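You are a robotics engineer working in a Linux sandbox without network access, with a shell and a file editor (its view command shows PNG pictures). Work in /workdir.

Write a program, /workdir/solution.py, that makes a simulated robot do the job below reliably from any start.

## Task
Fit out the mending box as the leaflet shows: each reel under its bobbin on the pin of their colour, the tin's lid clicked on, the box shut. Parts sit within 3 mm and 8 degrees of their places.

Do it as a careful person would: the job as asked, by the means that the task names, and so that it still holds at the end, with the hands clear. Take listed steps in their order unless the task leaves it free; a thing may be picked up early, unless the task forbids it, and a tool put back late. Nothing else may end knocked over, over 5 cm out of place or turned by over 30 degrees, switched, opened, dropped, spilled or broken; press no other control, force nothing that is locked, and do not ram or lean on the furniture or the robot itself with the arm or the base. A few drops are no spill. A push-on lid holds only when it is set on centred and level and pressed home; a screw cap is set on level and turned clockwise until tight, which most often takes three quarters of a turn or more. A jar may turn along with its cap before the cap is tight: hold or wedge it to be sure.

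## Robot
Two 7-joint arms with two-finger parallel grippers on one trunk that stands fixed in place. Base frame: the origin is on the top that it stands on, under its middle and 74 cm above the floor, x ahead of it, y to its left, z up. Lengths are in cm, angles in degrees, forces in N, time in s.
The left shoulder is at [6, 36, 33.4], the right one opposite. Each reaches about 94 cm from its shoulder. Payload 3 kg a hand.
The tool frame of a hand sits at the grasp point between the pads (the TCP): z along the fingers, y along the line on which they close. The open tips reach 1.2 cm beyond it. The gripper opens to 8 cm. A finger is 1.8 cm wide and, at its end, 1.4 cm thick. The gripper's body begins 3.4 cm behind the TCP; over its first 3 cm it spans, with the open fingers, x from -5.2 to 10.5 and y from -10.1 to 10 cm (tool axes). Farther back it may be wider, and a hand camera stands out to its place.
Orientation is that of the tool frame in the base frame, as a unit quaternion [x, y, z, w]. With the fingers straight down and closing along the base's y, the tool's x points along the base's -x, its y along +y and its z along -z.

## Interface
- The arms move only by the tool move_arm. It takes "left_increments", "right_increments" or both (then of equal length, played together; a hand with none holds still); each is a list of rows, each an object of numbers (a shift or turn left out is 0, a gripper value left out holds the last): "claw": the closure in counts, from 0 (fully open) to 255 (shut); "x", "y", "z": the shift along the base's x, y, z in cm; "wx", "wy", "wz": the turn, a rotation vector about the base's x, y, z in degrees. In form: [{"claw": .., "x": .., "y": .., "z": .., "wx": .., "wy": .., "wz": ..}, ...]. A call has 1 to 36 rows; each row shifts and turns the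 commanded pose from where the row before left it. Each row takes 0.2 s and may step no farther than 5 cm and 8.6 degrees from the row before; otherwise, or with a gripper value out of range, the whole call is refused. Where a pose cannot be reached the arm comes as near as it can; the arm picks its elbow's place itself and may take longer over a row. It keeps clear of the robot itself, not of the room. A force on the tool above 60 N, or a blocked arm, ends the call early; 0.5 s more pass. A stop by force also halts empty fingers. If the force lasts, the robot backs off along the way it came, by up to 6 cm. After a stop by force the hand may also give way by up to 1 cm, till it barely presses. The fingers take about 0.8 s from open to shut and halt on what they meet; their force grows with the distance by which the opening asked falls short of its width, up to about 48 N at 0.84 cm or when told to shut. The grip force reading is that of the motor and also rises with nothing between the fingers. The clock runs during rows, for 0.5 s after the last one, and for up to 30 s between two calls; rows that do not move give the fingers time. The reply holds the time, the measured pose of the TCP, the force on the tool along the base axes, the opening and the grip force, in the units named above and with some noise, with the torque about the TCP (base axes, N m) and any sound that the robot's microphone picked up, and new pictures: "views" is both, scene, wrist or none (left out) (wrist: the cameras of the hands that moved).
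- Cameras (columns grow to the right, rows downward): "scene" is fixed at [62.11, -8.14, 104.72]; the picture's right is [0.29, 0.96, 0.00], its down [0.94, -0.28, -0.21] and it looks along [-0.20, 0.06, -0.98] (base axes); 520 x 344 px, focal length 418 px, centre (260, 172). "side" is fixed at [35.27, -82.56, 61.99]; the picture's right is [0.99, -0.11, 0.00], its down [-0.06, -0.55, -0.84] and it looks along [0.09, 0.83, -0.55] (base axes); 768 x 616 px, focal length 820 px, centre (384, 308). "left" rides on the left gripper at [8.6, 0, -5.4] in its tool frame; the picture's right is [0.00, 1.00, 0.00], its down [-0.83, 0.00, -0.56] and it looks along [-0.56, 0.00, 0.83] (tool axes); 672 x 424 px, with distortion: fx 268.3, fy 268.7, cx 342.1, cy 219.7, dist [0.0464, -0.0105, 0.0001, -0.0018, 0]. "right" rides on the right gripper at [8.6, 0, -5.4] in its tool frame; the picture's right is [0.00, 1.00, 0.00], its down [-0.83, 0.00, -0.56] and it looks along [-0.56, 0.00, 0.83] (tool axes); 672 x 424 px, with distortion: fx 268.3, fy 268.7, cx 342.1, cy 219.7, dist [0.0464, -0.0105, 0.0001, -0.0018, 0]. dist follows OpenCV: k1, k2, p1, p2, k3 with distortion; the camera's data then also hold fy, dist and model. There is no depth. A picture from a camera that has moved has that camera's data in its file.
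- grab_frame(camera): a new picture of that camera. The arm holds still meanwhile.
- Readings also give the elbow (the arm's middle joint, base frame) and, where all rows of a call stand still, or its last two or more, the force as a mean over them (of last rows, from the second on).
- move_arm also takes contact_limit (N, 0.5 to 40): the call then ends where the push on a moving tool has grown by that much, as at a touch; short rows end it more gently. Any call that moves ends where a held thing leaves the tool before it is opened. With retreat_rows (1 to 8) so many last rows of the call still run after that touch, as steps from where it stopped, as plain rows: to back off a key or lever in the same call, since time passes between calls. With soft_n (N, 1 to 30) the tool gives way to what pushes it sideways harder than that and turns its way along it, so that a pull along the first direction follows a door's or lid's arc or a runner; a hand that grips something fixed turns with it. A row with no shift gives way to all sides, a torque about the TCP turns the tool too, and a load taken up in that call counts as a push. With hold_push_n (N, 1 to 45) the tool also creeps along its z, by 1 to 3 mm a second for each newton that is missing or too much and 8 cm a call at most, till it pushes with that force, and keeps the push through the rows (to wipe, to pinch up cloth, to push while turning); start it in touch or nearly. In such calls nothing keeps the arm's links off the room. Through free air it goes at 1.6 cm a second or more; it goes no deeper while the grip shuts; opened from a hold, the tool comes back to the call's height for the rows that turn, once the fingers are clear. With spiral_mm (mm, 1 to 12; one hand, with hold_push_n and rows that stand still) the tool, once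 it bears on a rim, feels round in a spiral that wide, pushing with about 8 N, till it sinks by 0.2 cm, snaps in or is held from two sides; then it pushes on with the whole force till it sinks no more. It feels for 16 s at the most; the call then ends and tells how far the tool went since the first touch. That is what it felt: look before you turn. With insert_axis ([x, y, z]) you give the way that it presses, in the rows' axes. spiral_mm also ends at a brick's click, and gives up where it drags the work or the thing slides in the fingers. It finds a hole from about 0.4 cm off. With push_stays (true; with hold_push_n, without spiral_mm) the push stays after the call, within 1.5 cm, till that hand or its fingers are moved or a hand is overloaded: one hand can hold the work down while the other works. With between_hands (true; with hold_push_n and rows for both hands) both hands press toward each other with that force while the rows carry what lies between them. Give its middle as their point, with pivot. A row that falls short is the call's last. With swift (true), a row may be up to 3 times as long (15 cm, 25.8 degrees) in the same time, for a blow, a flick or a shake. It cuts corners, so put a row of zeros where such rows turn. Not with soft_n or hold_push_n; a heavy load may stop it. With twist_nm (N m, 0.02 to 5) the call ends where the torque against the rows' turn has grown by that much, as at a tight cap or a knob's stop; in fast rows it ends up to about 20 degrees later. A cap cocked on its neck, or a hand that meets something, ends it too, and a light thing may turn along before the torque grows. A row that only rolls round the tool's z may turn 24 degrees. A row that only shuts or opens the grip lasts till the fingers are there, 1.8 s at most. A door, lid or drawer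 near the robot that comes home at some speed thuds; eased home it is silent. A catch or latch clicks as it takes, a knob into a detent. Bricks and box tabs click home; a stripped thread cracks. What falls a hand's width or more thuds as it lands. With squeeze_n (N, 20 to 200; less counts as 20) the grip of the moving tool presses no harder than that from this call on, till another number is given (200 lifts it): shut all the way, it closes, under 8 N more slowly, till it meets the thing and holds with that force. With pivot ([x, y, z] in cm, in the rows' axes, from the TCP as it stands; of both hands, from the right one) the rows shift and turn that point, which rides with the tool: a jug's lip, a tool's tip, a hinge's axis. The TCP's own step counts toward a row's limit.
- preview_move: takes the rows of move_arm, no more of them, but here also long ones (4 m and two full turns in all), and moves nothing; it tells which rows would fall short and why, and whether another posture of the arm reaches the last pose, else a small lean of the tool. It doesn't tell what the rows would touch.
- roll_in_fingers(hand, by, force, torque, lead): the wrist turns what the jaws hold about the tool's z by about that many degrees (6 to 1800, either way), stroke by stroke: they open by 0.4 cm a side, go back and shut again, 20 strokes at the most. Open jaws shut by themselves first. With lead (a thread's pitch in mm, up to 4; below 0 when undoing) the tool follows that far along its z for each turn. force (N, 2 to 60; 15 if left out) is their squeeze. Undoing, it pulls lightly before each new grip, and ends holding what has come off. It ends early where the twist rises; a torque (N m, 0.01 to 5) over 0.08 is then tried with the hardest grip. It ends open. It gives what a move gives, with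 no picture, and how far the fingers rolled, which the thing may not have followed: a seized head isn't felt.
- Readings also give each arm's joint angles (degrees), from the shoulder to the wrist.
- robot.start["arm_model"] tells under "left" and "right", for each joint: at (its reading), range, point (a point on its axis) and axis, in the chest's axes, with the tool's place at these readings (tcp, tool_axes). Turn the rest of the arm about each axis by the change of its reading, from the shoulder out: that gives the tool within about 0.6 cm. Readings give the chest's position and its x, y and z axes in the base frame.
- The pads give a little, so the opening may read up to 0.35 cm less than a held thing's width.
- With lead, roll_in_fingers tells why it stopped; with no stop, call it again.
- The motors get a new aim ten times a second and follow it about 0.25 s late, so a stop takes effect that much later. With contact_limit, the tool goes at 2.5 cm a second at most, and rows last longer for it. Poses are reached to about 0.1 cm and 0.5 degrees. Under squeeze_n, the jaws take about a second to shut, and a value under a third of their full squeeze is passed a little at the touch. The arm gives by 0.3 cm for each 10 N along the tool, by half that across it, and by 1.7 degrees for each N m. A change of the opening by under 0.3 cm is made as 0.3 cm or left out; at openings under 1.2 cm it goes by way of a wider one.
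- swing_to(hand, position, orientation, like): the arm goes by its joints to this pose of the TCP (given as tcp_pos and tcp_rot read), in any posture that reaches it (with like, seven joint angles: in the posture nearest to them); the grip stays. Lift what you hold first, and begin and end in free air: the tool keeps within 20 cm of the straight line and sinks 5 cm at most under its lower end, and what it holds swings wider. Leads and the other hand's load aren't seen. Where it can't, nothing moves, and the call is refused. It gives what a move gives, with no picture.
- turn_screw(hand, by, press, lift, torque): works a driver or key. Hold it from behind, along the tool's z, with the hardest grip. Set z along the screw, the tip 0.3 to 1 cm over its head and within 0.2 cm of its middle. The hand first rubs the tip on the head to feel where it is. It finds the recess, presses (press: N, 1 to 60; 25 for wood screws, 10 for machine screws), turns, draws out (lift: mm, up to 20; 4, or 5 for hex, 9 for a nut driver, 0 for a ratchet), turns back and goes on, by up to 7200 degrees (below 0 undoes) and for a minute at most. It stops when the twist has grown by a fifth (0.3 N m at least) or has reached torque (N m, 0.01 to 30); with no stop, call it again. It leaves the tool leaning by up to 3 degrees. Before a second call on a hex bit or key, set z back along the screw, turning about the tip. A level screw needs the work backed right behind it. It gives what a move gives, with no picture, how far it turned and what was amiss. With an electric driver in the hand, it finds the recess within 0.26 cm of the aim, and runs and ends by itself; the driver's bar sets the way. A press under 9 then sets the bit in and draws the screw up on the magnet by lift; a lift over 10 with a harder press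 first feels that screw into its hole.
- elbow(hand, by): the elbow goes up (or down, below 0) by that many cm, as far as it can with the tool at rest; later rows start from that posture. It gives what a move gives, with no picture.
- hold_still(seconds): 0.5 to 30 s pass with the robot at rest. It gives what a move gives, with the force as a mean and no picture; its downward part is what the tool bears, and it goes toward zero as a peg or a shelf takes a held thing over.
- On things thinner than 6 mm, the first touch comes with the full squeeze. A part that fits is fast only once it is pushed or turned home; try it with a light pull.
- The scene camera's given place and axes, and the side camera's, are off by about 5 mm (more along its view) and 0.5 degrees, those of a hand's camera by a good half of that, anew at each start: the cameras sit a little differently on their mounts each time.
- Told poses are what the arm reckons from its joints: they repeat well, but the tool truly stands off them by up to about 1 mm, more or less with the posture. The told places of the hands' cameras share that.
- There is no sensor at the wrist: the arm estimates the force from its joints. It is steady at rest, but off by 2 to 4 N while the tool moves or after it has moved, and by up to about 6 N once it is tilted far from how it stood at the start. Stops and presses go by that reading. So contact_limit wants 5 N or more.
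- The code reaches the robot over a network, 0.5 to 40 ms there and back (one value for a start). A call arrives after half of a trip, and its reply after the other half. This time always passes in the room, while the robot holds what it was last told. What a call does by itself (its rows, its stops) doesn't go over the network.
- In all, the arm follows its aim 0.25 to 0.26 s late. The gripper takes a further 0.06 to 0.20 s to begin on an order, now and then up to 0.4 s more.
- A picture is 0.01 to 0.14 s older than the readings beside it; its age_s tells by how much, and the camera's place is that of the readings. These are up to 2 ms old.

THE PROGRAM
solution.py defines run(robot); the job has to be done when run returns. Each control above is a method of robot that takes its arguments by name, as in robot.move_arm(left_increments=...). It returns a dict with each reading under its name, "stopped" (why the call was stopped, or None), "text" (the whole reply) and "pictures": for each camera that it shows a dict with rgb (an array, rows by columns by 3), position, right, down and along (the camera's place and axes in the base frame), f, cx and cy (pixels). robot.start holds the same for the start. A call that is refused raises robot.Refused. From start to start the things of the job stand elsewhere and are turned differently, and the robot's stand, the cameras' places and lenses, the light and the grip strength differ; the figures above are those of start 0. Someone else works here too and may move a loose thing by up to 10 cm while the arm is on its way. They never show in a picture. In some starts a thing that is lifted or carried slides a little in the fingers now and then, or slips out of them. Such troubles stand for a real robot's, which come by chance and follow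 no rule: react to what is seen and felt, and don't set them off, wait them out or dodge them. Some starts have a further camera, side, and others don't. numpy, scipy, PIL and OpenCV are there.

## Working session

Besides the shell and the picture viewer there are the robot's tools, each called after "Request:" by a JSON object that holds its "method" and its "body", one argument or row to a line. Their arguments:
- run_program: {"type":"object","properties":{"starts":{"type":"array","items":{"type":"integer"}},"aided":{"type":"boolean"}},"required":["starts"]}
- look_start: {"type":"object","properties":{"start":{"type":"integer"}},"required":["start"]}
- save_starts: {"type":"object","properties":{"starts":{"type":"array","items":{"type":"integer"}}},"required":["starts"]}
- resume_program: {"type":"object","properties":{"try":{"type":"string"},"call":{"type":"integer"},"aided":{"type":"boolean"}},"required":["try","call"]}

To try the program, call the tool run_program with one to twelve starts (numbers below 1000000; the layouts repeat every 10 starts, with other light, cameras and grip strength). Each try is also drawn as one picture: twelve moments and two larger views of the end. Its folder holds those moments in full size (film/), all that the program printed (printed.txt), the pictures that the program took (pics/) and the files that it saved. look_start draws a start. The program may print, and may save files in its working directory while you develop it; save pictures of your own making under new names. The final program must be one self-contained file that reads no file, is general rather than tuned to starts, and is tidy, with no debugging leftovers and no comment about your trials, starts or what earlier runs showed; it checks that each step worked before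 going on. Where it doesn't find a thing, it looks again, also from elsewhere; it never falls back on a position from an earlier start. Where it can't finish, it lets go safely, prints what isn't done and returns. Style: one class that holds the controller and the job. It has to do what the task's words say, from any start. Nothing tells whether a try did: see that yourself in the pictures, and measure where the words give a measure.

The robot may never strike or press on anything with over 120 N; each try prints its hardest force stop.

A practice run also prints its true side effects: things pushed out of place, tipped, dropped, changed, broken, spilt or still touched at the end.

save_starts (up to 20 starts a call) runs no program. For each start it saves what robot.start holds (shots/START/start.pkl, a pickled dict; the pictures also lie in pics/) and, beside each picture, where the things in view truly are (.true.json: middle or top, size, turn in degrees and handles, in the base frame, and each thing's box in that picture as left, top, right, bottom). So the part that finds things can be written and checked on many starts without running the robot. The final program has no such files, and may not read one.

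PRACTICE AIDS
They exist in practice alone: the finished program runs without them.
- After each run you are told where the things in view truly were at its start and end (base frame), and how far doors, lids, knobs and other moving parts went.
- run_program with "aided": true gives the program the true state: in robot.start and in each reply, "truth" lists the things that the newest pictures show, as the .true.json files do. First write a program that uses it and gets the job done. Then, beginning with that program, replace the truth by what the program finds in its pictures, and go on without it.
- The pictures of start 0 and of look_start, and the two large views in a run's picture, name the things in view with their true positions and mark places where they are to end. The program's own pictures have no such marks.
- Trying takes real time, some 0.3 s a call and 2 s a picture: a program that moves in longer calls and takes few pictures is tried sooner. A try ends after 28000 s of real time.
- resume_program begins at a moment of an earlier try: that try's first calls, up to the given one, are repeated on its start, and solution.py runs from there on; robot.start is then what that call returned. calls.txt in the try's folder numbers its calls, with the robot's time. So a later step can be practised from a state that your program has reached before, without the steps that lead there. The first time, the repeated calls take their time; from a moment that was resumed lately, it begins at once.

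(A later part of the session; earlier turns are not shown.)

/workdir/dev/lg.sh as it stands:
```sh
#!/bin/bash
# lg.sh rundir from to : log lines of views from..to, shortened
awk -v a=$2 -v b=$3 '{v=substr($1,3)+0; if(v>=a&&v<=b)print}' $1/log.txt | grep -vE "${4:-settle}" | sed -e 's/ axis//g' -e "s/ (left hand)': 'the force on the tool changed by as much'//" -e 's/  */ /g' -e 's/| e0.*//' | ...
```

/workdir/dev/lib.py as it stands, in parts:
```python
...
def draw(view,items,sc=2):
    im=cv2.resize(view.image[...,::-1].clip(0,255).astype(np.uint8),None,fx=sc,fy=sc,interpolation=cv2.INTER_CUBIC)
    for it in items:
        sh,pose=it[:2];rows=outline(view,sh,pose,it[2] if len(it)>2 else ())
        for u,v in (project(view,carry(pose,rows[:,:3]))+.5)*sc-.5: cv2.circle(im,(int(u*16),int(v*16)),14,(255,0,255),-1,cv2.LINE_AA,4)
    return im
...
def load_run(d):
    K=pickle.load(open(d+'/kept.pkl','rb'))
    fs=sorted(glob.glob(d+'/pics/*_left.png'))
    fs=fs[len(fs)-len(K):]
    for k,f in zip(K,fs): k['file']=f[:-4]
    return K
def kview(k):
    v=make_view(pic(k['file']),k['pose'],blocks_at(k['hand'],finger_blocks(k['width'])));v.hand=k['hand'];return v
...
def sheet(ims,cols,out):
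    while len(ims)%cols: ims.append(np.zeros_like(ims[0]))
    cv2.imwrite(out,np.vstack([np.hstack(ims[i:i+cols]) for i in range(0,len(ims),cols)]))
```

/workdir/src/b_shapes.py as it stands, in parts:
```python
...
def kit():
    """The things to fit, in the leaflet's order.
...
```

```bash
cd /workdir && cat dev/t4.py dev/t5.py; cat runs/006_start12/log.txt | head -120 | cut -c1-220
```

```text
exec(open('/workdir/dev/lib.py').read())
K=load_run(sys.argv[1]);ids=[int(a) for a in sys.argv[2:]] or (5,6,7)
views=[kview(K[i]) for i in ids];k=K[ids[0]];mat=k['mat'];blocks=blocks_at(k['box'],BOX.blocks+[brick(0,0,-1,0,12.8,8.3)])
for t in sorted(kit(),key=lambda t:-t.shape.half.max()):
    t0=time.time();z=mat[2,3]
    rests=[frame(z=z,yaw=yaw_of(mat)+a) for a in ((0,90) if t.shape.symmetry else (0,))]
    S=identify(views,t.shape,rests,carry(mat,(0,-6,0)),45,blocks);out=[];seen=[]
    for s in S:
        p=(inverse(mat)@s.pose)[:2,3]
        if all(np.linalg.norm(p-q)>.3 for q in seen): seen.append(p);out.append(f'{s.score:.2f}{p.round(1)}')
    print(t.name,f'{time.time()-t0:.1f}s',*out[:5])
    if S: blocks=blocks+blocks_at(S[0].pose,t.shape.blocks)
exec(open('/workdir/dev/lib.py').read())
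K=load_run('data/r4')
def log(*parts):
    out, parts = [], list(parts)
    while parts:
        p = parts.pop(0)
        if isinstance(p, list) and p and isinstance(p[0], Record):
            ref = parts.pop(0) if parts and getattr(parts[0], "shape", None) == (4, 4) else np.eye(4)
            for s in p:
                d = inverse(ref) @ s.pose
                out.append(f"e{s.edges:.2f} c{s.colours:.2f} {d[:3, 3]} yaw {yaw_of(d):.1f} axis {np.degrees(np.arcsin(d[:2, 2].clip(-1, 1))).round(1)}")
        else: out.append(str(p))
    print(*out)
def job_at(k):
    j=MendingBox.__new__(MendingBox);j.things=kit();j.box=k['box'];j.mat=k['mat'];j.hand=j.aim=k['hand'];j.in_hand=k['in_hand'];j.held=None
    for t in j.things:
        t.pose=k['poses'].get(t.name);t.lost=t.pose is None or t.name in k.get('lost',['pincushion','long divider']);t.done=t.name in k['done']
        if t.name==(k['held'] or '').replace('right','second'): j.held=t;t.lost=False
    return j
for i,st in ((28,1),(29,0),(31,0),(41,1),(42,0),(43,0),(59,1),(66,0),(67,0),(83,1),(84,0),(94,0),(116,0),(123,0),(131,1),(132,0)):
    j=job_at(K[i]);v=kview(K[i]);t0=time.time();print(i,j.held.name,end='');j.see_in_hand(v,st)
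    if i in(42,123): print(time.time()-t0);j.track_box(v)
[v-1] box e0.57 c1.00 [38.43  3.26  1.  ] yaw 38.8 axis [0. 0.]
[v0] box e0.62 c1.00 [38.67  3.97  0.91] yaw 38.3 axis [0. 0.]
[v1] box e0.63 c1.00 [38.98  3.93  0.92] yaw 38.3 axis [0. 0.]
[v2] box e0.67 c0.93 [38.65  3.99  0.93] yaw 38.3 axis [0. 0.]
[v3] box e0.59 c0.94 [38.66  4.41  0.84] yaw 38.3 axis [0. 0.]
[v4] box e0.66 c0.98 [39.03  4.41  0.92] yaw 38.3 axis [0. 0.]
[v4] mount [-0.046, 0.308, 0.31, -0.094, -0.218, 0.036] wobble [0.022, 0.028, 0.015, 0.033, 0.032, 0.042] [38.86  4.16  1.26] 38.33 [56, 56, 56, 56, 56]
[v8]   spot box's lid e0.74 c1.00 [-27.    -5.03   0.04] yaw 89.9 axis [0. 0.] [0.14, 0.08]
[v8]   spot long divider e0.48 c1.00 [ -0.03 -12.99   0.03] yaw 0.1 axis [0. 0.] [0.08]
[v8]   spot first short divider e0.55 c1.00 [ 11.18 -18.47   0.03] yaw 0.2 axis [0. 0.] [0.48, 0.47]
[v8]   spot second short divider e0.48 c0.99 [ -7.23 -18.51   0.02] yaw 0.3 axis [0. 0.] []
[v8]   spot tin's lid e0.75 c1.00 [ 27.45 -14.01   0.02] yaw -0.0 axis [0. 0.] []
[v8]   spot tape measure e0.73 c1.00 [18.97 -6.45  0.03] yaw -0.0 axis [0. 0.] []
[v8]   spot pincushion e0.61 c0.95 [33.95 -6.48  0.02] yaw -0.0 axis [0. 0.] [0.2]
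[v8]   spot button tin e0.55 c1.00 [26.46 -6.46 -0.  ] yaw -0.0 axis [0. 0.] []
[v8]   spot red reel e0.70 c1.00 [29.35  6.54  0.01] yaw -0.0 axis [0. 0.] [0.04, 0.04]
[v8]   spot yellow reel e0.67 c0.93 [17.95  6.55  0.02] yaw -0.0 axis [0. 0.] []
[v8]   spot green reel e0.70 c0.99 [35.05  6.53  0.02] yaw -0.0 axis [0. 0.] []
[v8]   spot blue reel e0.70 c1.00 [23.61  6.54  0.  ] yaw -0.0 axis [0. 0.] []
[v8]   spot wax cake e0.70 c1.00 [ 33.96 -13.99   0.01] yaw -0.0 axis [0. 0.] [0.13, 0.12]
[v8]   spot thimble e0.49 c1.00 [ 21.45 -13.97  -0.01] yaw -0.0 axis [0. 0.] [0.11]
[v8]   spot red bobbin e0.67 c0.95 [23.71  0.55  0.  ] yaw -0.0 axis [0. 0.] [0.02, 0.02]
[v8]   spot yellow bobbin e0.71 c0.95 [35.07  0.52  0.  ] yaw -0.0 axis [0. 0.] []
[v8]   spot green bobbin e0.63 c0.92 [17.97  0.57 -0.02] yaw -0.0 axis [0. 0.] []
[v8]   spot blue bobbin e0.65 c0.88 [29.4   0.53  0.  ] yaw -0.0 axis [0. 0.] []
[v8] == long divider 33.70
[v9]   locate e0.85 c1.00 [ 0.03 -0.04  0.  ] yaw -0.2 axis [0. 0.]
[v10]   low e0.62 c1.00 [0.   0.   0.01] yaw 0.1 axis [0. 0.]
[v10]     settle [ 0.    0.06 -0.02] [ 0.07 -0.2  -0.24]
[v10]   gripped 0.37 24.70 [-0.01  0.   -2.58]
[v11]   in hand e0.69 c1.00 [-0.    0.   -2.58] yaw -179.9 axis [0.2 0.1] | e0.72 c1.00 [ 0.02  0.01 -2.57] yaw -180.0 axis [ 0.1 -0.2]
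[v11]   place yaw 179.96 -52.66 4.69
[v12]   in hand e0.64 c1.00 [ 0.02  0.01 -2.57] yaw 179.9 axis [ 0.  -0.2] | e0.64 c1.00 [-0.72  0.01 -2.34] yaw 180.0 axis [-1.5 -0. ]
[v12]   track box 801 e0.62 c0.77 [-0.01 -0.05  0.  ] yaw -0.0 axis [0. 0.]
[v13]   in hand e0.60 c1.00 [ 0.02  0.   -2.57] yaw 179.9 axis [-0.  -0.2] | e0.56 c1.00 [-0.11 -0.   -2.49] yaw 179.8 axis [0.5 0. ]
[v13]     settle [ 0.03 -0.03  0.01] [-0.    0.26  0.14]
[v13]     settle [-0.07 -0.05  0.03] [ 0.03 -0.45  0.19]
[v13]     settle [-0.05  0.05  0.01] [-0.03  0.06 -0.28]
[v13]   NOTE 83.10 {'stopped in row 16 (left hand)': 'the force on the tool changed by as much'} [0.9, -0.7, 1.1]
[v13]   inserted [ 0.05 -0.02  0.01] [0.9, -0.7, 1.1] 0.37
[v14]   in hand e0.68 c1.00 [ 0.03  0.   -2.57] yaw 179.7 axis [-0.2 -0.2] | e0.74 c1.00 [-0.14  0.   -2.45] yaw 179.7 axis [ 0.4 -0. ]
[v15]   track box 761 e0.65 c0.74 [-0.01  0.07 -0.03] yaw 0.0 axis [0. 0.]
[v15]   result 194 e0.78 c1.00 [-0.03 -0.03  0.03] yaw -0.0 axis [-0.  0.]
[v15] == first short divider 86.10
[v16]   locate e0.76 c1.00 [ 0.15 -0.02  0.01] yaw -0.2 axis [0. 0.]
[v17]   low e0.84 c1.00 [0.02 0.01 0.08] yaw -0.0 axis [0. 0.]
[v17]     settle [ 0.05 -0.01 -0.04] [ 0.11 -0.31  0.29]
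[v17]   gripped 0.37 25.40 [ 1.64  0.   -2.57]
[v18]   in hand e0.79 c1.00 [ 1.64 -0.01 -2.57] yaw 179.8 axis [0.2 0.1] | e0.78 c1.00 [ 1.62 -0.01 -2.57] yaw 179.7 axis [0.3 0.1]
[v18]   place yaw -89.71 42.64 3.40
[v19]   in hand e0.67 c1.00 [ 1.62 -0.01 -2.57] yaw 179.7 axis [0.3 0.1] | e0.70 c1.00 [ 1.66 -0.   -2.49] yaw 179.8 axis [-0.4  0. ]
[v19]   track box 799 e0.68 c0.59 [-0.   -0.05  0.04] yaw 0.0 axis [0. 0.]
[v20]   in hand e0.70 c1.00 [ 1.62 -0.01 -2.57] yaw 179.8 axis [0.3 0.1] | e0.70 c1.00 [ 1.65 -0.   -2.44] yaw 179.8 axis [-0.4  0.1]
[v20]     settle [-0.02 -0.    0.06] [-0.2  -0.23  0.17]
[v20]   NOTE 103.20 {'stopped in row 10 (left hand)': 'the force on the tool changed by as much'} [-0.6, 0.4, 0.9]
[v20]   inserted [-0.08  0.03  1.97] [-0.6, 0.4, 0.9] 0.33
[v21]   in hand e0.50 c1.00 [ 1.63 -0.01 -2.57] yaw 179.7 axis [0.3 0.1] | SLID e0.72 c1.00 [ 1.04  0.   -2.42] yaw 179.7 axis [-4.6  0. ]
[v22]   in hand e0.55 c0.93 [ 1.04  0.   -2.42] yaw 179.7 axis [-4.6  0. ] | SLID e0.69 c0.96 [ 0.17 -0.01 -2.73] yaw 179.6 axis [-2.  0.]
[v22]   track box 827 e0.47 c0.66 [-0.04  0.02  0.05] yaw 0.2 axis [0. 0.]
[v23]   in hand e0.43 c0.96 [ 0.17 -0.01 -2.73] yaw 179.6 axis [-2.  0.] | SLID e0.70 c1.00 [-0.34  0.   -2.65] yaw 179.8 axis [-3.6  0. ]
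[v23]     settle [-0.54 -0.02  0.16] [-0.2 -1.7  0. ]
[v23]     settle [-0.15  0.05 -0.01] [0.27 0.25 0.14]
[v23]     settle [ 0.05 -0.08 -0.01] [-0.23  0.01 -0.54]
[v23]   NOTE 113.00 {'stopped in row 11 (left hand)': 'the force on the tool changed by as much'} [-0.1, -0.3, 0.4]
[v23]   inserted [-0.14  0.07  1.66] [-0.1, -0.3, 0.4] 0.37
[v23]   NOTE 114.60 {'stopped in row 5 (left hand)': 'the force on the tool changed by as much'} [0.1, 0.7, 1.6]
[v23]   pushed [-0.1   0.07  1.68] [0.1, 0.7, 1.6] 0.37
[v24]   in hand e0.35 c1.00 [-0.34  0.01 -2.65] yaw 179.7 axis [-3.6  0.1] | SLID e0.71 c0.83 [-0.46  0.02 -2.78] yaw 179.7 axis [-9.9 -0. ]
[v25]   in hand e0.64 c1.00 [-0.46  0.01 -2.78] yaw 179.6 axis [-9.9 -0. ] | e0.62 c1.00 [-0.73  0.02 -1.97] yaw 179.7 axis [-4. -0.]
[v25]   track box 924 e0.46 c0.81 [ 0.04 -0.04 -0.03] yaw 0.1 axis [0. 0.]
[v26]   in hand e0.59 c0.83 [-0.47  0.01 -2.78] yaw 179.6 axis [-9.9 -0. ] | e0.73 c0.80 [-0.15  0.02 -2.47] yaw 179.7 axis [-14.4  -0.1]
[v26]     settle [-0.01  0.02  0.03] [-0.14 -0.03 -0.26]
[v26]   NOTE 121.40 {'stopped in row 7 (left hand)': 'the force on the tool changed by as much'} [1.0, -0.7, 0.3]
[v26]   inserted [-0.46  0.06  2.43] [1.0, -0.7, 0.3] 0.37
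[v27]   in hand e0.33 c0.83 [-0.47  0.01 -2.78] yaw 179.5 axis [-10.  -0.] | SLID e0.68 c0.83 [-0.42  0.01 -2.59] yaw 179.4 axis [-9.1 -0. ]
[v28]   in hand e0.46 c0.83 [-0.42  0.01 -2.59] yaw 179.4 axis [-9.1 -0. ] | SLID e0.65 c1.00 [-0.12  0.01 -2.67] yaw 179.5 axis [-11.5  -0. ]
[v28]   track box 964 e0.47 c0.82 [ 0.   -0.04  0.  ] yaw -0.1 axis [0. 0.]
[v29]   in hand e0.64 c1.00 [-0.12  0.01 -2.67] yaw 179.5 axis [-11.4  -0. ] | e0.72 c1.00 [ 0.17  0.02 -2.16] yaw 179.6 axis [-13.5  -0. ]
[v29]     settle [ 0.04 -0.03  0.08] [-0.15  0.25  0.28]
[v29]     settle [ 0.02 -0.07  0.01] [-0.15  0.17 -0.13]
[v29]     settle [-0.02  0.04  0.06] [ 0.55 -0.25 -0.06]
[v29]   NOTE 129.90 {'stopped in row 8 (left hand)': 'the force on the tool changed by as much'} [0.4, -0.6, 0.5]
[v29]   inserted [-0.49  0.06  2.41] [0.4, -0.6, 0.5] 0.37
[v30]   in hand e0.43 c0.83 [-0.12  0.01 -2.67] yaw 179.5 axis [-11.4  -0. ] | SLID e0.74 c0.80 [ 0.17  0.01 -2.42] yaw 179.6 axis [-13.8  -0. ]
[v30] TROUBLE it did not go into its place
[v30] == first short divider 132.10
[v30]   place yaw -179.90 -59.53 4.68
[v31]   in hand e0.45 c0.80 [ 0.17  0.01 -2.42] yaw 179.5 axis [-13.8  -0. ] | SLID e0.64 c1.00 [ 0.82  0.   -2.37] yaw 179.5 axis [-10.2  -0. ]
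[v31]     settle [0.03 0.03 0.06] [-0.3  -0.13 -0.22]
[v31]   NOTE 140.50 {'stopped in row 7 (left hand)': 'the force on the tool changed by as much'} [0.6, -0.9, 1.5]
[v32]   track box 985 e0.54 c0.87 [-0.02 -0.06 -0.03] yaw -0.0 axis [0. 0.]
[v33]   locate e0.40 c0.93 [-0.11  0.    0.01] yaw -0.0 axis [0. 0.]
[v34]   low e0.58 c0.87 [-0.02 -0.01  0.03] yaw 0.1 axis [-0. -0.]
[v34]     settle [-0.04  0.01  0.02] [0.04 0.11 0.18]
[v34]   gripped 0.33 25.00 [ 1.75  0.   -2.61]
[v35]   in hand e0.38 c0.71 [ 1.75  0.01 -2.62] yaw 179.8 axis [-0.2  0. ] | e0.43 c0.71 [ 1.7   0.01 -2.62] yaw 179.9 axis [-0.1  0.1]
[v35]   place yaw -89.91 42.78 3.67
[v36]   in hand e0.46 c1.00 [ 1.7   0.01 -2.62] yaw 179.9 axis [-0.1  0.1] | SLID e0.64 c1.00 [ 2.72  0.   -2.58] yaw 179.9 axis [-2.2  0.2]
[v36]   track box 806 e0.65 c0.64 [ 0.04 -0.05  0.02] yaw 0.2 axis [0. 0.]
[v37]   in hand e0.49 c1.00 [ 2.72  0.   -2.58] yaw 179.9 axis [-2.2  0.2] | SLID e0.63 c1.00 [ 2.88  0.   -2.48] yaw 179.9 axis [-4.7  0.2]
[v37]     settle [0.05 0.04 0.08] [ 0.1  -3.05  0.01]
[v37]     settle [ 0.02 -0.01  0.02] [-0.18  0.01  0.15]
[v37]   NOTE 164.20 {'stopped in row 12 (left hand)': 'the force on the tool changed by as much'} [0.6, -0.6, 2.1]
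[v37]   inserted [-0.16  0.    1.48] [0.6, -0.6, 2.1] 0.33
[v37]   NOTE 166.00 {'stopped in row 6 (left hand)': 'the force on the tool changed by as much'} [1.2, -0.7, -0.4]
[v37]   pushed [-0.13  0.    1.36] [1.2, -0.7, -0.4] 0.33
[v38]   in hand e0.35 c1.00 [ 2.88 -0.   -2.48] yaw 179.9 axis [-4.7  0.2] | SLID e0.44 c1.00 [ 2.12 -0.02 -3.3 ] yaw 179.7 axis [-3.1  0.2]
[v39]   in hand e0.34 c0.89 [ 2.12 -0.02 -3.3 ] yaw 179.8 axis [-3.   0.2] | SLID e0.45 c0.77 [ 3.3  -0.01 -2.32] yaw 179.9 axis [-15.3   0. ]
[v39]   track box 818 e0.66 c0.71 [-0.04 -0.01  0.01] yaw -0.1 axis [0. 0.]
[v40]   in hand e0.50 c1.00 [ 3.3  -0.01 -2.32] yaw 179.9 axis [-15.2   0. ] | e0.43 c0.90 [ 2.03 -0.01 -3.71] yaw 179.8 axis [-3.  0.]
[v40]     settle [-0.02 -0.   -0.  ] [ 0.05 -0.23  0.39]
[v40]   NOTE 174.50 {'stopped in row 14 (left hand)': 'the force on the tool changed by as much'} [1.0, -0.8, 0.0]
[v40]   inserted [-0.23  0.02  0.89] [1.0, -0.8, 0.0] 0.33
[v40]   NOTE 176.00 {'stopped in row 5 (left hand)': 'the force on the tool changed by as much'} [-0.7, -0.7, 1.0]
[v40]   pushed [-0.21  0.01  0.9 ] [-0.7, -0.7, 1.0] 0.33
[v41]   in hand e0.50 c1.00 [ 3.3  -0.01 -2.32] yaw 179.8 axis [-15.2   0.1] | e0.61 c0.75 [ 3.18 -0.01 -2.37] yaw 179.8 axis [-17.3   0.1]
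[v42]   in hand e0.24 c0.68 [ 3.3  -0.01 -2.32] yaw 179.7 axis [-15.2   0.1] | e0.25 c0.92 [ 2.05 -0.01 -3.64] yaw 179.7 axis [-5.6  0.1]
[v42]   track box 800 e0.69 c0.74 [ 0.02 -0.04  0.01] yaw 0.0 axis [0. 0.]
[v43]   in hand e0.28 c0.68 [ 3.3  -0.01 -2.32] yaw 179.7 axis [-15.2   0.1] | SLID e0.66 c1.00 [ 3.44 -0.02 -1.16] yaw 179.6 axis [-27.3   0.1]
[v43]     settle [-0.29 -0.05  0.47] [ -0.1  -12.04  -0.15]
```

```bash
cd /workdir && cat > dev/v1.py <<'EOF'
exec(open('/workdir/dev/lib.py').read())
# v1.py rundir ids... : whole views with held thing's outline
K=load_run(sys.argv[1]);T={t.name:t for t in kit()};ims=[]
for i in map(int,sys.argv[2:]):
    k=K[i];v=kview(k);n=K[min(i+1,len(K)-1)]
    items=[(T[k['held']].shape,k['hand']@n['in_hand'])] if k['held'] else []
    im=draw(v,items,1);cv2.putText(im,str(i),(5,20),0,.7,(0,255,255),2);ims.append(im)
sheet(ims,2,'/workdir/dev/a.png')
EOF
python3 dev/v1.py runs/006_start12 20 21 22 23 24 25; cat shots/0/pics/*left*.true.json | head -60
```

```text
{"time_s": 0.0, "things": [{"name": "long divider", "centre": [43.1, -8.1, 2.4], "size": [23.9, 0.4, 3.0], "yaw": 39.0, "tilt": 0, "foot_top_z": [0.9, 3.9], "box": [9, -6, 134, 83]}, {"name": "short divider", "centre": [41.0, -16.9, 2.4], "size": [14.9, 0.4, 3.0], "yaw": 39.0, "tilt": 0, "foot_top_z": [0.9, 3.9]}, {"name": "short divider", "centre": [55.3, -5.3, 2.4], "size": [14.9, 0.4, 3.0], "yaw": 39.0, "tilt": 0, "foot_top_z": [0.9, 3.9], "box": [-7, 42, 164, 164]}, {"name": "red cotton reel", "centre": [53.7, 25.6, 2.7], "size": [2.5, 2.5, 3.6], "yaw": 39.0, "tilt": 0, "foot_top_z": [0.9, 4.5], "box": [361, 80, 386, 112]}, {"name": "red wound bobbin", "centre": [53.0, 17.4, 1.5], "size": [2.1, 2.1, 1.2], "yaw": 39.0, "tilt": 0, "foot_top_z": [0.9, 2.1], "box": [288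, 76, 308, 99]}, {"name": "yellow cotton reel", "centre": [44.8, 18.4, 2.7], "size": [2.5, 2.5, 3.6], "yaw": 39.0, "tilt": 0, "foot_top_z": [0.9, 4.5], "box": [291, 0, 311, 6]}, {"name": "yellow wound bobbin", "centre": [61.9, 24.5, 1.5], "size": [2.1, 2.1, 1.2], "yaw": 39.0, "tilt": 0, "foot_top_z": [0.9, 2.1], "box": [352, 154, 368, 173]}, {"name": "green cotton reel", "centre": [58.1, 29.2, 2.7], "size": [2.5, 2.5, 3.6], "yaw": 39.0, "tilt": 0, "foot_top_z": [0.9, 4.5], "box": [388, 122, 415, 152]}, {"name": "green wound bobbin", "centre": [48.6, 13.8, 1.5], "size": [2.1, 2.1, 1.2], "yaw": 39.0, "tilt": 0, "foot_top_z": [0.9, 2.1], "box": [246, 24, 270, 51]}, {"name": "blue cotton reel", "centre": [49.3, 22.0, 2.7], "size": [2.5, 2.5, 3.6], "yaw": 39.0, "tilt": 0, "foot_top_z": [0.9, 4.5], "box": [326, 30, 353, 64]}, {"name": "blue wound bobbin", "centre": [57.5, 20.9, 1.5], "size": [2.1, 2.1, 1.2], "yaw": 39.0, "tilt": 0, "foot_top_z": [0.9, 2.1], "box": [322, 118, 340, 138]}, {"name": "pincushion", "centre": [65.4, 18.4, 2.6], "size": [4.3, 4.3, 3.5], "yaw": 39.0, "tilt": 0, "foot_top_z": [0.9, 4.4], "box": [297, 172, 330, 208]}, {"name": "round tape measure", "centre": [53.8, 9.0, 1.8], "size": [4.4, 4.4, 1.8], "yaw": 39.0, "tilt": 0, "foot_top_z": [0.9, 2.7], "box": [198, 70, 245, 117]}, {"name": "thread wax cake", "centre": [70.2, 12.6, 1.8], "size": [2.5, 2.5, 1.8], "yaw": 39.0, "tilt": 0, "foot_top_z": [0.9, 2.7], "box": [266, 207, 286, 227]}, {"name": "button tin", "centre": [59.6, 13.7, 2.0], "size": [4.2, 4.2, 2.3], "yaw": 39.0, "tilt": 0, "foot_top_z": [0.9, 3.2], "box": [254, 127, 292, 166]}, {"name": "thimble", "centre": [60.5, 4.7, 2.0], "size": [1.9, 1.9, 2.2], "yaw": 39.0, "tilt": 0, "foot_top_z": [0.9, 3.1], "box": [190, 143, 213, 163]}]}
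```

View /workdir/dev/a.png

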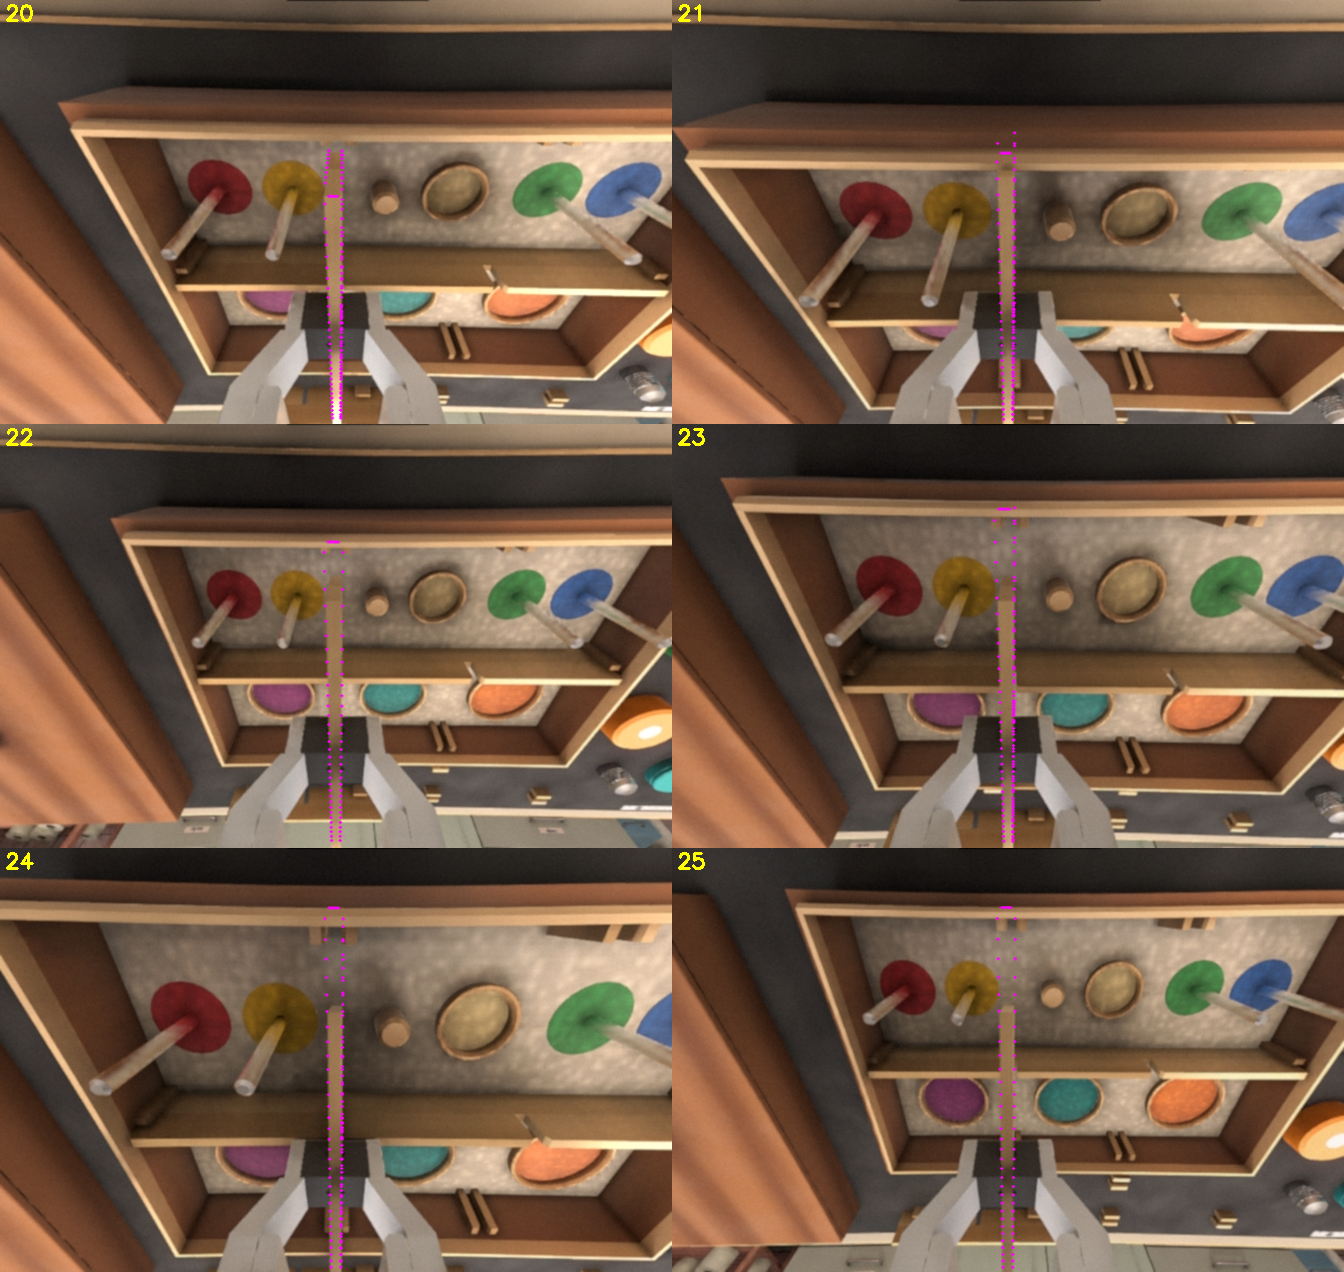

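```bash
cd /workdir && for d in runs/005* runs/006*; do grep -B3 SLID $d/log.txt | grep -E "SLID|inserted" | sed -e "s|^|${d#runs/} |" -e 's/ axis//g; s/  */ /g; s/yaw [-0-9.]*//g' | cut -c1-170; done | grep -v start12 | head -70
```

```text
005_start3 [v103] in hand e0.25 c0.86 [-0.07 -0. -1.89]  [ 0.1 -0.1] | SLID e0.37 c0.81 [-0.2 -0.01 -1.74]  [ 1.5 -0.1]
005_start3 [v104] in hand e0.25 c0.77 [-0.2 -0.01 -1.74]  [ 1.5 -0.1] | SLID e0.40 c0.71 [-0.22 0.01 -1.63]  [-1.9 -0.1]
005_start3 [v104] inserted [-0.02 -0.01 0.35] [-0.1, -2.3, 1.5] 4.10
005_start3 [v106] in hand e0.29 c0.72 [-0.22 0.01 -1.63]  [-1.9 -0.1] | SLID e0.41 c0.78 [-0.23 0. -1.71]  [ 1.4 -0.1]
005_start3 [v107] inserted [-0.04 0.05 0.2 ] [1.1, -0.5, -0.7] 4.10
005_start3 [v108] in hand e0.20 c0.73 [-0.23 0. -1.71]  [ 1.4 -0.1] | SLID e0.30 c0.68 [-0.01 -0.02 -1.72]  [-1.1 -0.1]
005_start3 [v128] inserted [0.06 0. 0.18] [0.4, -2.1, 2.9] 4.39
005_start3 [v129] in hand e0.22 c0.94 [-0. -0.01 -1.39]  [0.4 0. ] | SLID e0.62 c0.95 [ 0.04 -0.01 -1.16]  [ 0.7 -0. ]
006_start13 [v13] inserted [0.01 0.01 2.47] [0.5, 1.5, 3.1] 0.34
006_start13 [v14] in hand e0.37 c0.82 [-0.08 0.01 -2.6 ]  [ 0.1 -0.2] | SLID e0.64 c0.83 [ 0.52 0.01 -2.84]  [-6.8 -0.2]
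006_start13 [v16] inserted [-0.15 0.09 1.45] [-0.5, 0.1, 3.3] 0.34
006_start13 [v17] in hand e0.23 c0.83 [ 0.51 0. -2.84]  [-6.7 -0.2] | SLID e0.71 c0.82 [-0.18 0.01 -2.52]  [ 1.5 -0.2]
006_start13 [v19] inserted [0.08 0.11 3.04] [-1.1, 1.3, 1.9] 0.34
006_start13 [v20] in hand e0.41 c0.82 [-0.17 0.01 -2.52]  [ 1.3 -0.2] | SLID e0.66 c0.85 [ 0.25 0.01 -2.62]  [ 1.3 -0.2]
006_start13 [v22] inserted [0.04 0.02 2.16] [1.1, 1.5, 2.5] 0.34
006_start13 [v23] in hand e0.25 c0.85 [ 0.25 0.01 -2.62]  [ 1.3 -0.2] | SLID e0.76 c0.85 [-0.25 0.01 -2.54]  [ 6.6 -0.2]
006_start14 [v20] inserted [-0.06 -0.02 2.6 ] [-0.3, 0.0, -0.2] 0.34
006_start14 [v21] in hand e0.52 c0.82 [ 1.64 0. -2.64]  [-0.2 0. ] | SLID e0.79 c0.82 [ 1.92 0.01 -2.55]  [-5.9 0. ]
006_start15 [v13] inserted [0.02 0.11 2.95] [2.0, 1.1, 0.9] 0.35
006_start15 [v14] in hand e0.32 c1.00 [-0.09 0. -2.59]  [0.3 0.1] | SLID e0.63 c1.00 [ 0.3 0. -2.66]  [0.1 0.1]
006_start15 [v16] inserted [-0.02 0.11 2.82] [2.0, 2.2, 1.2] 0.35
006_start15 [v17] in hand e0.54 c1.00 [ 0.3 0.01 -2.66]  [-0.1 0.1] | SLID e0.72 c1.00 [-0.2 0.01 -2.39]  [1.4 0.1]
006_start15 [v19] inserted [-0.06 0.01 1.9 ] [2.3, 1.3, -0.4] 0.33
006_start15 [v20] in hand e0.32 c1.00 [-0.2 0.01 -2.39]  [1.3 0.1] | SLID e0.66 c1.00 [ 0.07 0.01 -2.53]  [-6. 0.1]
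006_start4 [v26] inserted [0.03 0.02 3.14] [-2.0, -0.3, -0.5] 0.31
006_start4 [v27] in hand e0.60 c1.00 [ 1.75 0. -2.6 ]  [-0.4 -0. ] | SLID e0.83 c1.00 [ 1.9 0. -2.36]  [-3.3 -0. ]
006_start5 [v12] in hand e0.34 c0.83 [ 0.01 -0.03 -2.59]  [-0.1 0.3] | SLID e0.63 c0.83 [-0.69 -0.03 -2.52]  [-1.7 0.3]
006_start5 [v13] inserted [-0.15 0.03 2.01] [0.9, 1.5, 1.2] 0.34
006_start5 [v14] in hand e0.25 c0.83 [-0.68 -0.03 -2.52]  [-1.9 0.3] | SLID e0.75 c0.80 [ 0.36 -0.03 -2.65]  [-9.9 0.3]
006_start5 [v23] inserted [ 0.11 -0.02 2.37] [-0.8, 1.6, -0.9] 0.34
006_start5 [v24] in hand e0.51 c1.00 [ 1.61 -0. -2.53]  [ 0.3 -0. ] | SLID e0.75 c1.00 [ 2.06 -0. -2.44]  [-7.5 -0. ]
006_start5 [v117] inserted [ 0. -0.02 -0.15] [0.5, 2.5, 2.7] 4.07
006_start5 [v118] in hand e0.27 c0.70 [-0.03 -0.01 -1.88]  [-0.1 0.2] | SLID e0.61 c0.63 [ 0.03 -0.01 -1.71]  [-0.8 0.1]
006_start6 [v13] inserted [-0.08 0.04 1.68] [-0.3, -1.1, 1.5] 0.33
006_start6 [v14] in hand e0.41 c1.00 [-0.03 -0.01 -2.54]  [0.2 0.1] | SLID e0.81 c1.00 [ 0.26 -0.01 -2.47]  [-7.3 0.1]
006_start6 [v16] inserted [-0.36 0.12 2.93] [0.3, -0.5, 0.2] 0.33
006_start6 [v17] in hand e0.43 c1.00 [ 0.26 -0.01 -2.47]  [-7.4 0.1] | SLID e0.78 c1.00 [ 0.36 -0.01 -2.5 ]  [-9.1 0.1]
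006_start6 [v19] inserted [-0.35 0.01 1.76] [-0.3, -1.6, 0.5] 0.37
006_start6 [v20] in hand e0.37 c1.00 [ 0.36 -0.02 -2.5 ]  [-9.1 0.1] | SLID e0.75 c1.00 [ 0.6 -0.03 -2.65]  [-14.4 0.2]
006_start6 [v29] inserted [ 0.01 -0.03 1.72] [-0.9, -0.9, 1.1] 0.33
006_start6 [v30] in hand e0.44 c1.00 [ 1.43 -0. -2.57]  [0.3 0.1] | SLID e0.60 c1.00 [ 1.68 -0.01 -2.59]  [-4.7 0.1]
006_start6 [v32] inserted [-0.25 0.03 2.41] [0.4, -1.8, 0.1] 0.33
006_start6 [v33] in hand e0.39 c1.00 [ 1.68 -0.01 -2.59]  [-4.7 0.1] | SLID e0.80 c1.00 [ 1.85 0.01 -1.81]  [-12.8 0.1]
006_start6 [v35] in hand e0.63 c1.00 [ 1.85 0. -1.81]  [-12.8 0.1] | SLID e0.83 c1.00 [ 1.2 -0. -2.02]  [-10.6 0.1]
006_start6 [v35] inserted [-0.49 -0.01 2.54] [-1.0, -1.8, 1.1] 0.33
006_start6 [v36] in hand e0.56 c1.00 [ 1.2 -0. -2.02]  [-10.6 0.1] | SLID e0.86 c1.00 [ 1.44 -0. -2.11]  [-10. 0.1]
006_start6 [v46] inserted [ 0.08 -0.05 1.44] [-0.1, -0.3, 1.3] 0.33
006_start6 [v47] in hand e0.37 c1.00 [ 1.63 0.01 -2.64]  [ 0.2 -0.2] | SLID e0.49 c1.00 [ 2.15 0.01 -2.69]  [-4.5 -0.2]
006_start6 [v49] in hand e0.39 c1.00 [ 2.15 0.01 -2.69]  [-4.5 -0.2] | SLID e0.68 c1.00 [ 2.33 0.01 -1.98]  [-16. -0.2]
006_start6 [v51] in hand e0.43 c1.00 [ 2.33 0.01 -1.98]  [-16. -0.2] | SLID e0.69 c1.00 [ 1.72 0.01 -2.29]  [-16. -0.2]
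006_start6 [v52] inserted [-0.58 -0.09 2.18] [0.3, -1.0, 0.6] 0.33
006_start6 [v53] in hand e0.50 c1.00 [ 1.72 0. -2.29]  [-16.1 -0.2] | SLID e0.65 c1.00 [ 2.54 -0. -2.39]  [-20.5 -0.1]
006_start6 [v61] in hand e0.52 c1.00 [ 1.69 -0.01 -2.51]  [0.1 0.1] | SLID e0.70 c1.00 [ 1.71 0. -2.43]  [0.3 0.1]
006_start6 [v65] in hand e0.54 c1.00 [ 1.72 0. -2.43]  [0.1 0.1] | SLID e0.73 c1.00 [ 1.81 -0. -2.49]  [-1.5 0. ]
006_start6 [v142] inserted [ 0.05 -0.05 0.01] [-0.7, -0.7, 1.2] 4.14
006_start6 [v143] in hand e0.33 c0.85 [-0. -0.01 -1.91]  [-0.1 0.1] | SLID e0.47 c0.89 [-0.15 -0.01 -1.84]  [3.1 0.1]
006_start7 [v29] in hand e0.30 c1.00 [ 1.74 0.01 -2.56]  [-0.6 -0. ] | SLID e0.65 c1.00 [ 2.18 0.01 -2.43]  [-11.4 -0. ]
006_start7 [v42] inserted [-0.04 0.02 2.68] [0.3, -0.7, -1.8] 0.31
006_start7 [v43] in hand e0.43 c1.00 [ 1.65 0. -2.64]  [0.2 0. ] | SLID e0.70 c1.00 [ 1.99 0.01 -1.99]  [-9.5 0. ]
006_start7 [v47] in hand e0.61 c1.00 [ 1.99 0.01 -1.99]  [-9.6 0. ] | SLID e0.77 c1.00 [ 1.9 0.01 -2.31]  [-8.6 0. ]
006_start7 [v53] inserted [0.1 0.04 2.69] [0.0, -0.9, -1.0] 0.30
006_start7 [v54] in hand e0.37 c1.00 [ 1.69 0.02 -2.55]  [-0.2 -0.2] | SLID e0.66 c1.00 [ 2.09 0.02 -2.29]  [-8. -0.1]
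006_start7 [v56] inserted [-0.02 0.04 0.24] [0.2, -0.4, 1.0] 0.30
006_start7 [v57] in hand e0.44 c1.00 [ 2.09 0.01 -2.29]  [-7.9 -0.1] | SLID e0.74 c1.00 [ 2. 0.01 -2.37]  [-7.2 -0.1]
006_start7 [v119] inserted [ 0.01 0.03 -0.01] [-0.4, -0.9, 0.1] 1.80
006_start7 [v120] in hand e0.22 c0.90 [-0.04 0.01 -1.87]  [ 0.1 -0.1] | SLID e0.48 c0.81 [-0.05 0.01 -1.79]  [ 0.1 -0.1]
006_start9 [v128] in hand e0.14 c0.84 [ 0.01 -0. -1.85]  [-0. 0.] | SLID e0.48 c0.78 [-0. 0. -2.16]  [0.1 0. ]
```

```bash
cd /workdir && dev/lg.sh runs/006_start7 16 40; python3 dev/v1.py runs/006_start7 28 29; cp dev/a.png dev/b.png;  python3 dev/v1.py runs/006_start5 11 12; python3 -c "
import cv2,numpy as np
a=cv2.imread('dev/a.png');b=cv2.imread('dev/b.png');cv2.imwrite('dev/b.png',np.vstack([b,a]))"; python3 dev/v1.py runs/006_start12 35 36;python3 -c "
import cv2,numpy as np
a=cv2.imread('dev/a.png');b=cv2.imread('dev/b.png');cv2.imwrite('dev/b.png',np.vstack([b,a]))"
```

```text
[v16] locate e0.82 c1.00 [ 0.13 -0.02 0.01] yaw -0.1 [0. 0.]
[v17] low e0.77 c1.00 [ 0.02 -0.01 0.02] yaw -0.1 [0. 0.]
[v17] gripped 0.31 64.10 [ 1.73 0. -2.56]
[v18] in hand e0.79 c1.00 [ 1.73 -0. -2.56] yaw 179.9 [-0.2 -0. ] 
[v18] place yaw -89.92 46.14 3.79
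[v19] in hand e0.58 c1.00 [ 1.73 0. -2.56] yaw 179.9 [-0.2 -0. ] 
[v19] track box 792 e0.70 c0.84 [ 0.01 -0.04 -0.03] yaw -0.0 [0. 0.]
[v20] in hand e0.66 c1.00 [ 1.73 0. -2.56] yaw 179.9 [-0.2 -0. ] 
[v20] NOTE 101.70 {'stopped in row 4} [-0.2, -0.6, -0.7]
[v20] inserted [-0.07 0.01 3.28] [-0.2, -0.6, -0.7] 0.31
[v21] in hand e0.66 c1.00 [ 1.73 0.01 -2.56] yaw 179.9 [-0.4 -0. ] 
[v22] in hand e0.51 c1.00 [ 1.73 0.01 -2.56] yaw 180.0 [-0.4 -0. ] 
[v22] track box 786 e0.70 c0.80 [-0.02 0.02 -0.03] yaw 0.0 [0. 0.]
[v23] in hand e0.70 c1.00 [ 1.73 0.01 -2.56] yaw 179.9 [-0.4 -0. ] 
[v23] NOTE 109.00 {'stopped in row 4} [-0.3, 0.8, 1.3]
[v23] inserted [-0.09 -0.01 3.26] [-0.3, 0.8, 1.3] 0.31
[v24] in hand e0.68 c1.00 [ 1.74 0.01 -2.56] yaw 180.0 [-0.5 -0. ] 
[v25] in hand e0.50 c1.00 [ 1.74 0.01 -2.56] yaw 180.0 [-0.5 -0. ] 
[v25] track box 790 e0.71 c0.77 [-0. -0.04 0.01] yaw 0.0 [0. 0.]
[v26] in hand e0.65 c1.00 [ 1.74 0.01 -2.56] yaw 180.0 [-0.6 -0. ] 
[v26] NOTE 117.70 {'stopped in row 11} [0.3, -1.2, -0.9]
[v26] inserted [ 0.05 -0.01 1.7 ] [0.3, -1.2, -0.9] 0.31
[v26] NOTE 119.40 {'stopped in row 6} [0.0, -1.6, 0.0]
[v26] pushed [-0. 0.09 1.42] [0.0, -1.6, 0.0] 0.31
[v27] in hand e0.34 c1.00 [ 1.74 0.01 -2.56] yaw 179.9 [-0.6 -0. ] 
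[v28] in hand e0.32 c1.00 [ 1.74 0.01 -2.56] yaw 179.9 [-0.6 -0. ] 
[v28] track box 781 e0.71 c0.75 [ 0.03 -0.01 0. ] yaw 0.0 [0. 0.]
[v29] in hand e0.30 c1.00 [ 1.74 0.01 -2.56] yaw 180.0 [-0.6 -0. ] | SLID e0.65 c1.00 [ 2.18 0.01 -2.43] yaw 180.0 [-11.4 -0. ]
[v29] NOTE 130.00 {'stopped in row 17} [0.9, -0.1, -0.6]
[v29] inserted [-0.03 0. 0.07] [0.9, -0.1, -0.6] 0.31
[v30] in hand e0.60 c1.00 [ 2.18 0.01 -2.43] yaw 180.0 [-11.4 -0. ] 
[v31] track box 724 e0.72 c0.80 [-0. -0.01 -0.01] yaw 0.0 [0. 0.]
[v31] result 84 e0.77 c1.00 [-0.05 0.02 0.04] yaw -0.2 [-0.1 0. ]
[v31] == second short divider 132.80
[v32] locate e0.75 c1.00 [ 0.12 -0. 0.01] yaw -0.1 [0. 0.]
[v33] low e0.86 c1.00 [ 0.02 -0. 0.01] yaw -0.0 [0. 0.]
[v33] gripped 0.30 63.80 [ 1.63 0. -2.64]
[v34] in hand e0.77 c1.00 [ 1.63 0.01 -2.64] yaw 180.0 [ 0.4 -0.1] 
[v34] place yaw -89.98 35.61 3.53
[v35] in hand e0.59 c1.00 [ 1.64 0. -2.64] yaw 180.0 [0.3 0. ] 
[v35] track box 749 e0.69 c0.78 [-0.02 0.03 0.02] yaw -0.1 [0. 0.]
[v36] in hand e0.51 c1.00 [ 1.64 0. -2.64] yaw 180.0 [0.3 0. ] 
[v36] NOTE 150.10 {'stopped in row 4} [-0.4, 0.7, -0.8]
[v36] inserted [-0.06 0. 3.25] [-0.4, 0.7, -0.8] 0.30
[v37] in hand e0.62 c1.00 [ 1.64 0. -2.64] yaw 180.0 [0.3 0. ] 
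[v38] in hand e0.57 c1.00 [ 1.64 0. -2.64] yaw 180.0 [0.3 0. ] 
[v38] track box 755 e0.69 c0.80 [ 0.01 -0.01 0. ] yaw 0.0 [0. 0.]
[v39] in hand e0.53 c1.00 [ 1.64 0. -2.64] yaw 180.0 [0.3 0. ] 
[v39] NOTE 155.20 {'stopped in row 4} [0.1, -0.8, -0.3]
[v39] inserted [-0.04 0.04 3.33] [0.1, -0.8, -0.3] 0.30
[v40] in hand e0.56 c1.00 [ 1.64 0. -2.64] yaw 179.9 [0.2 0. ] 
```

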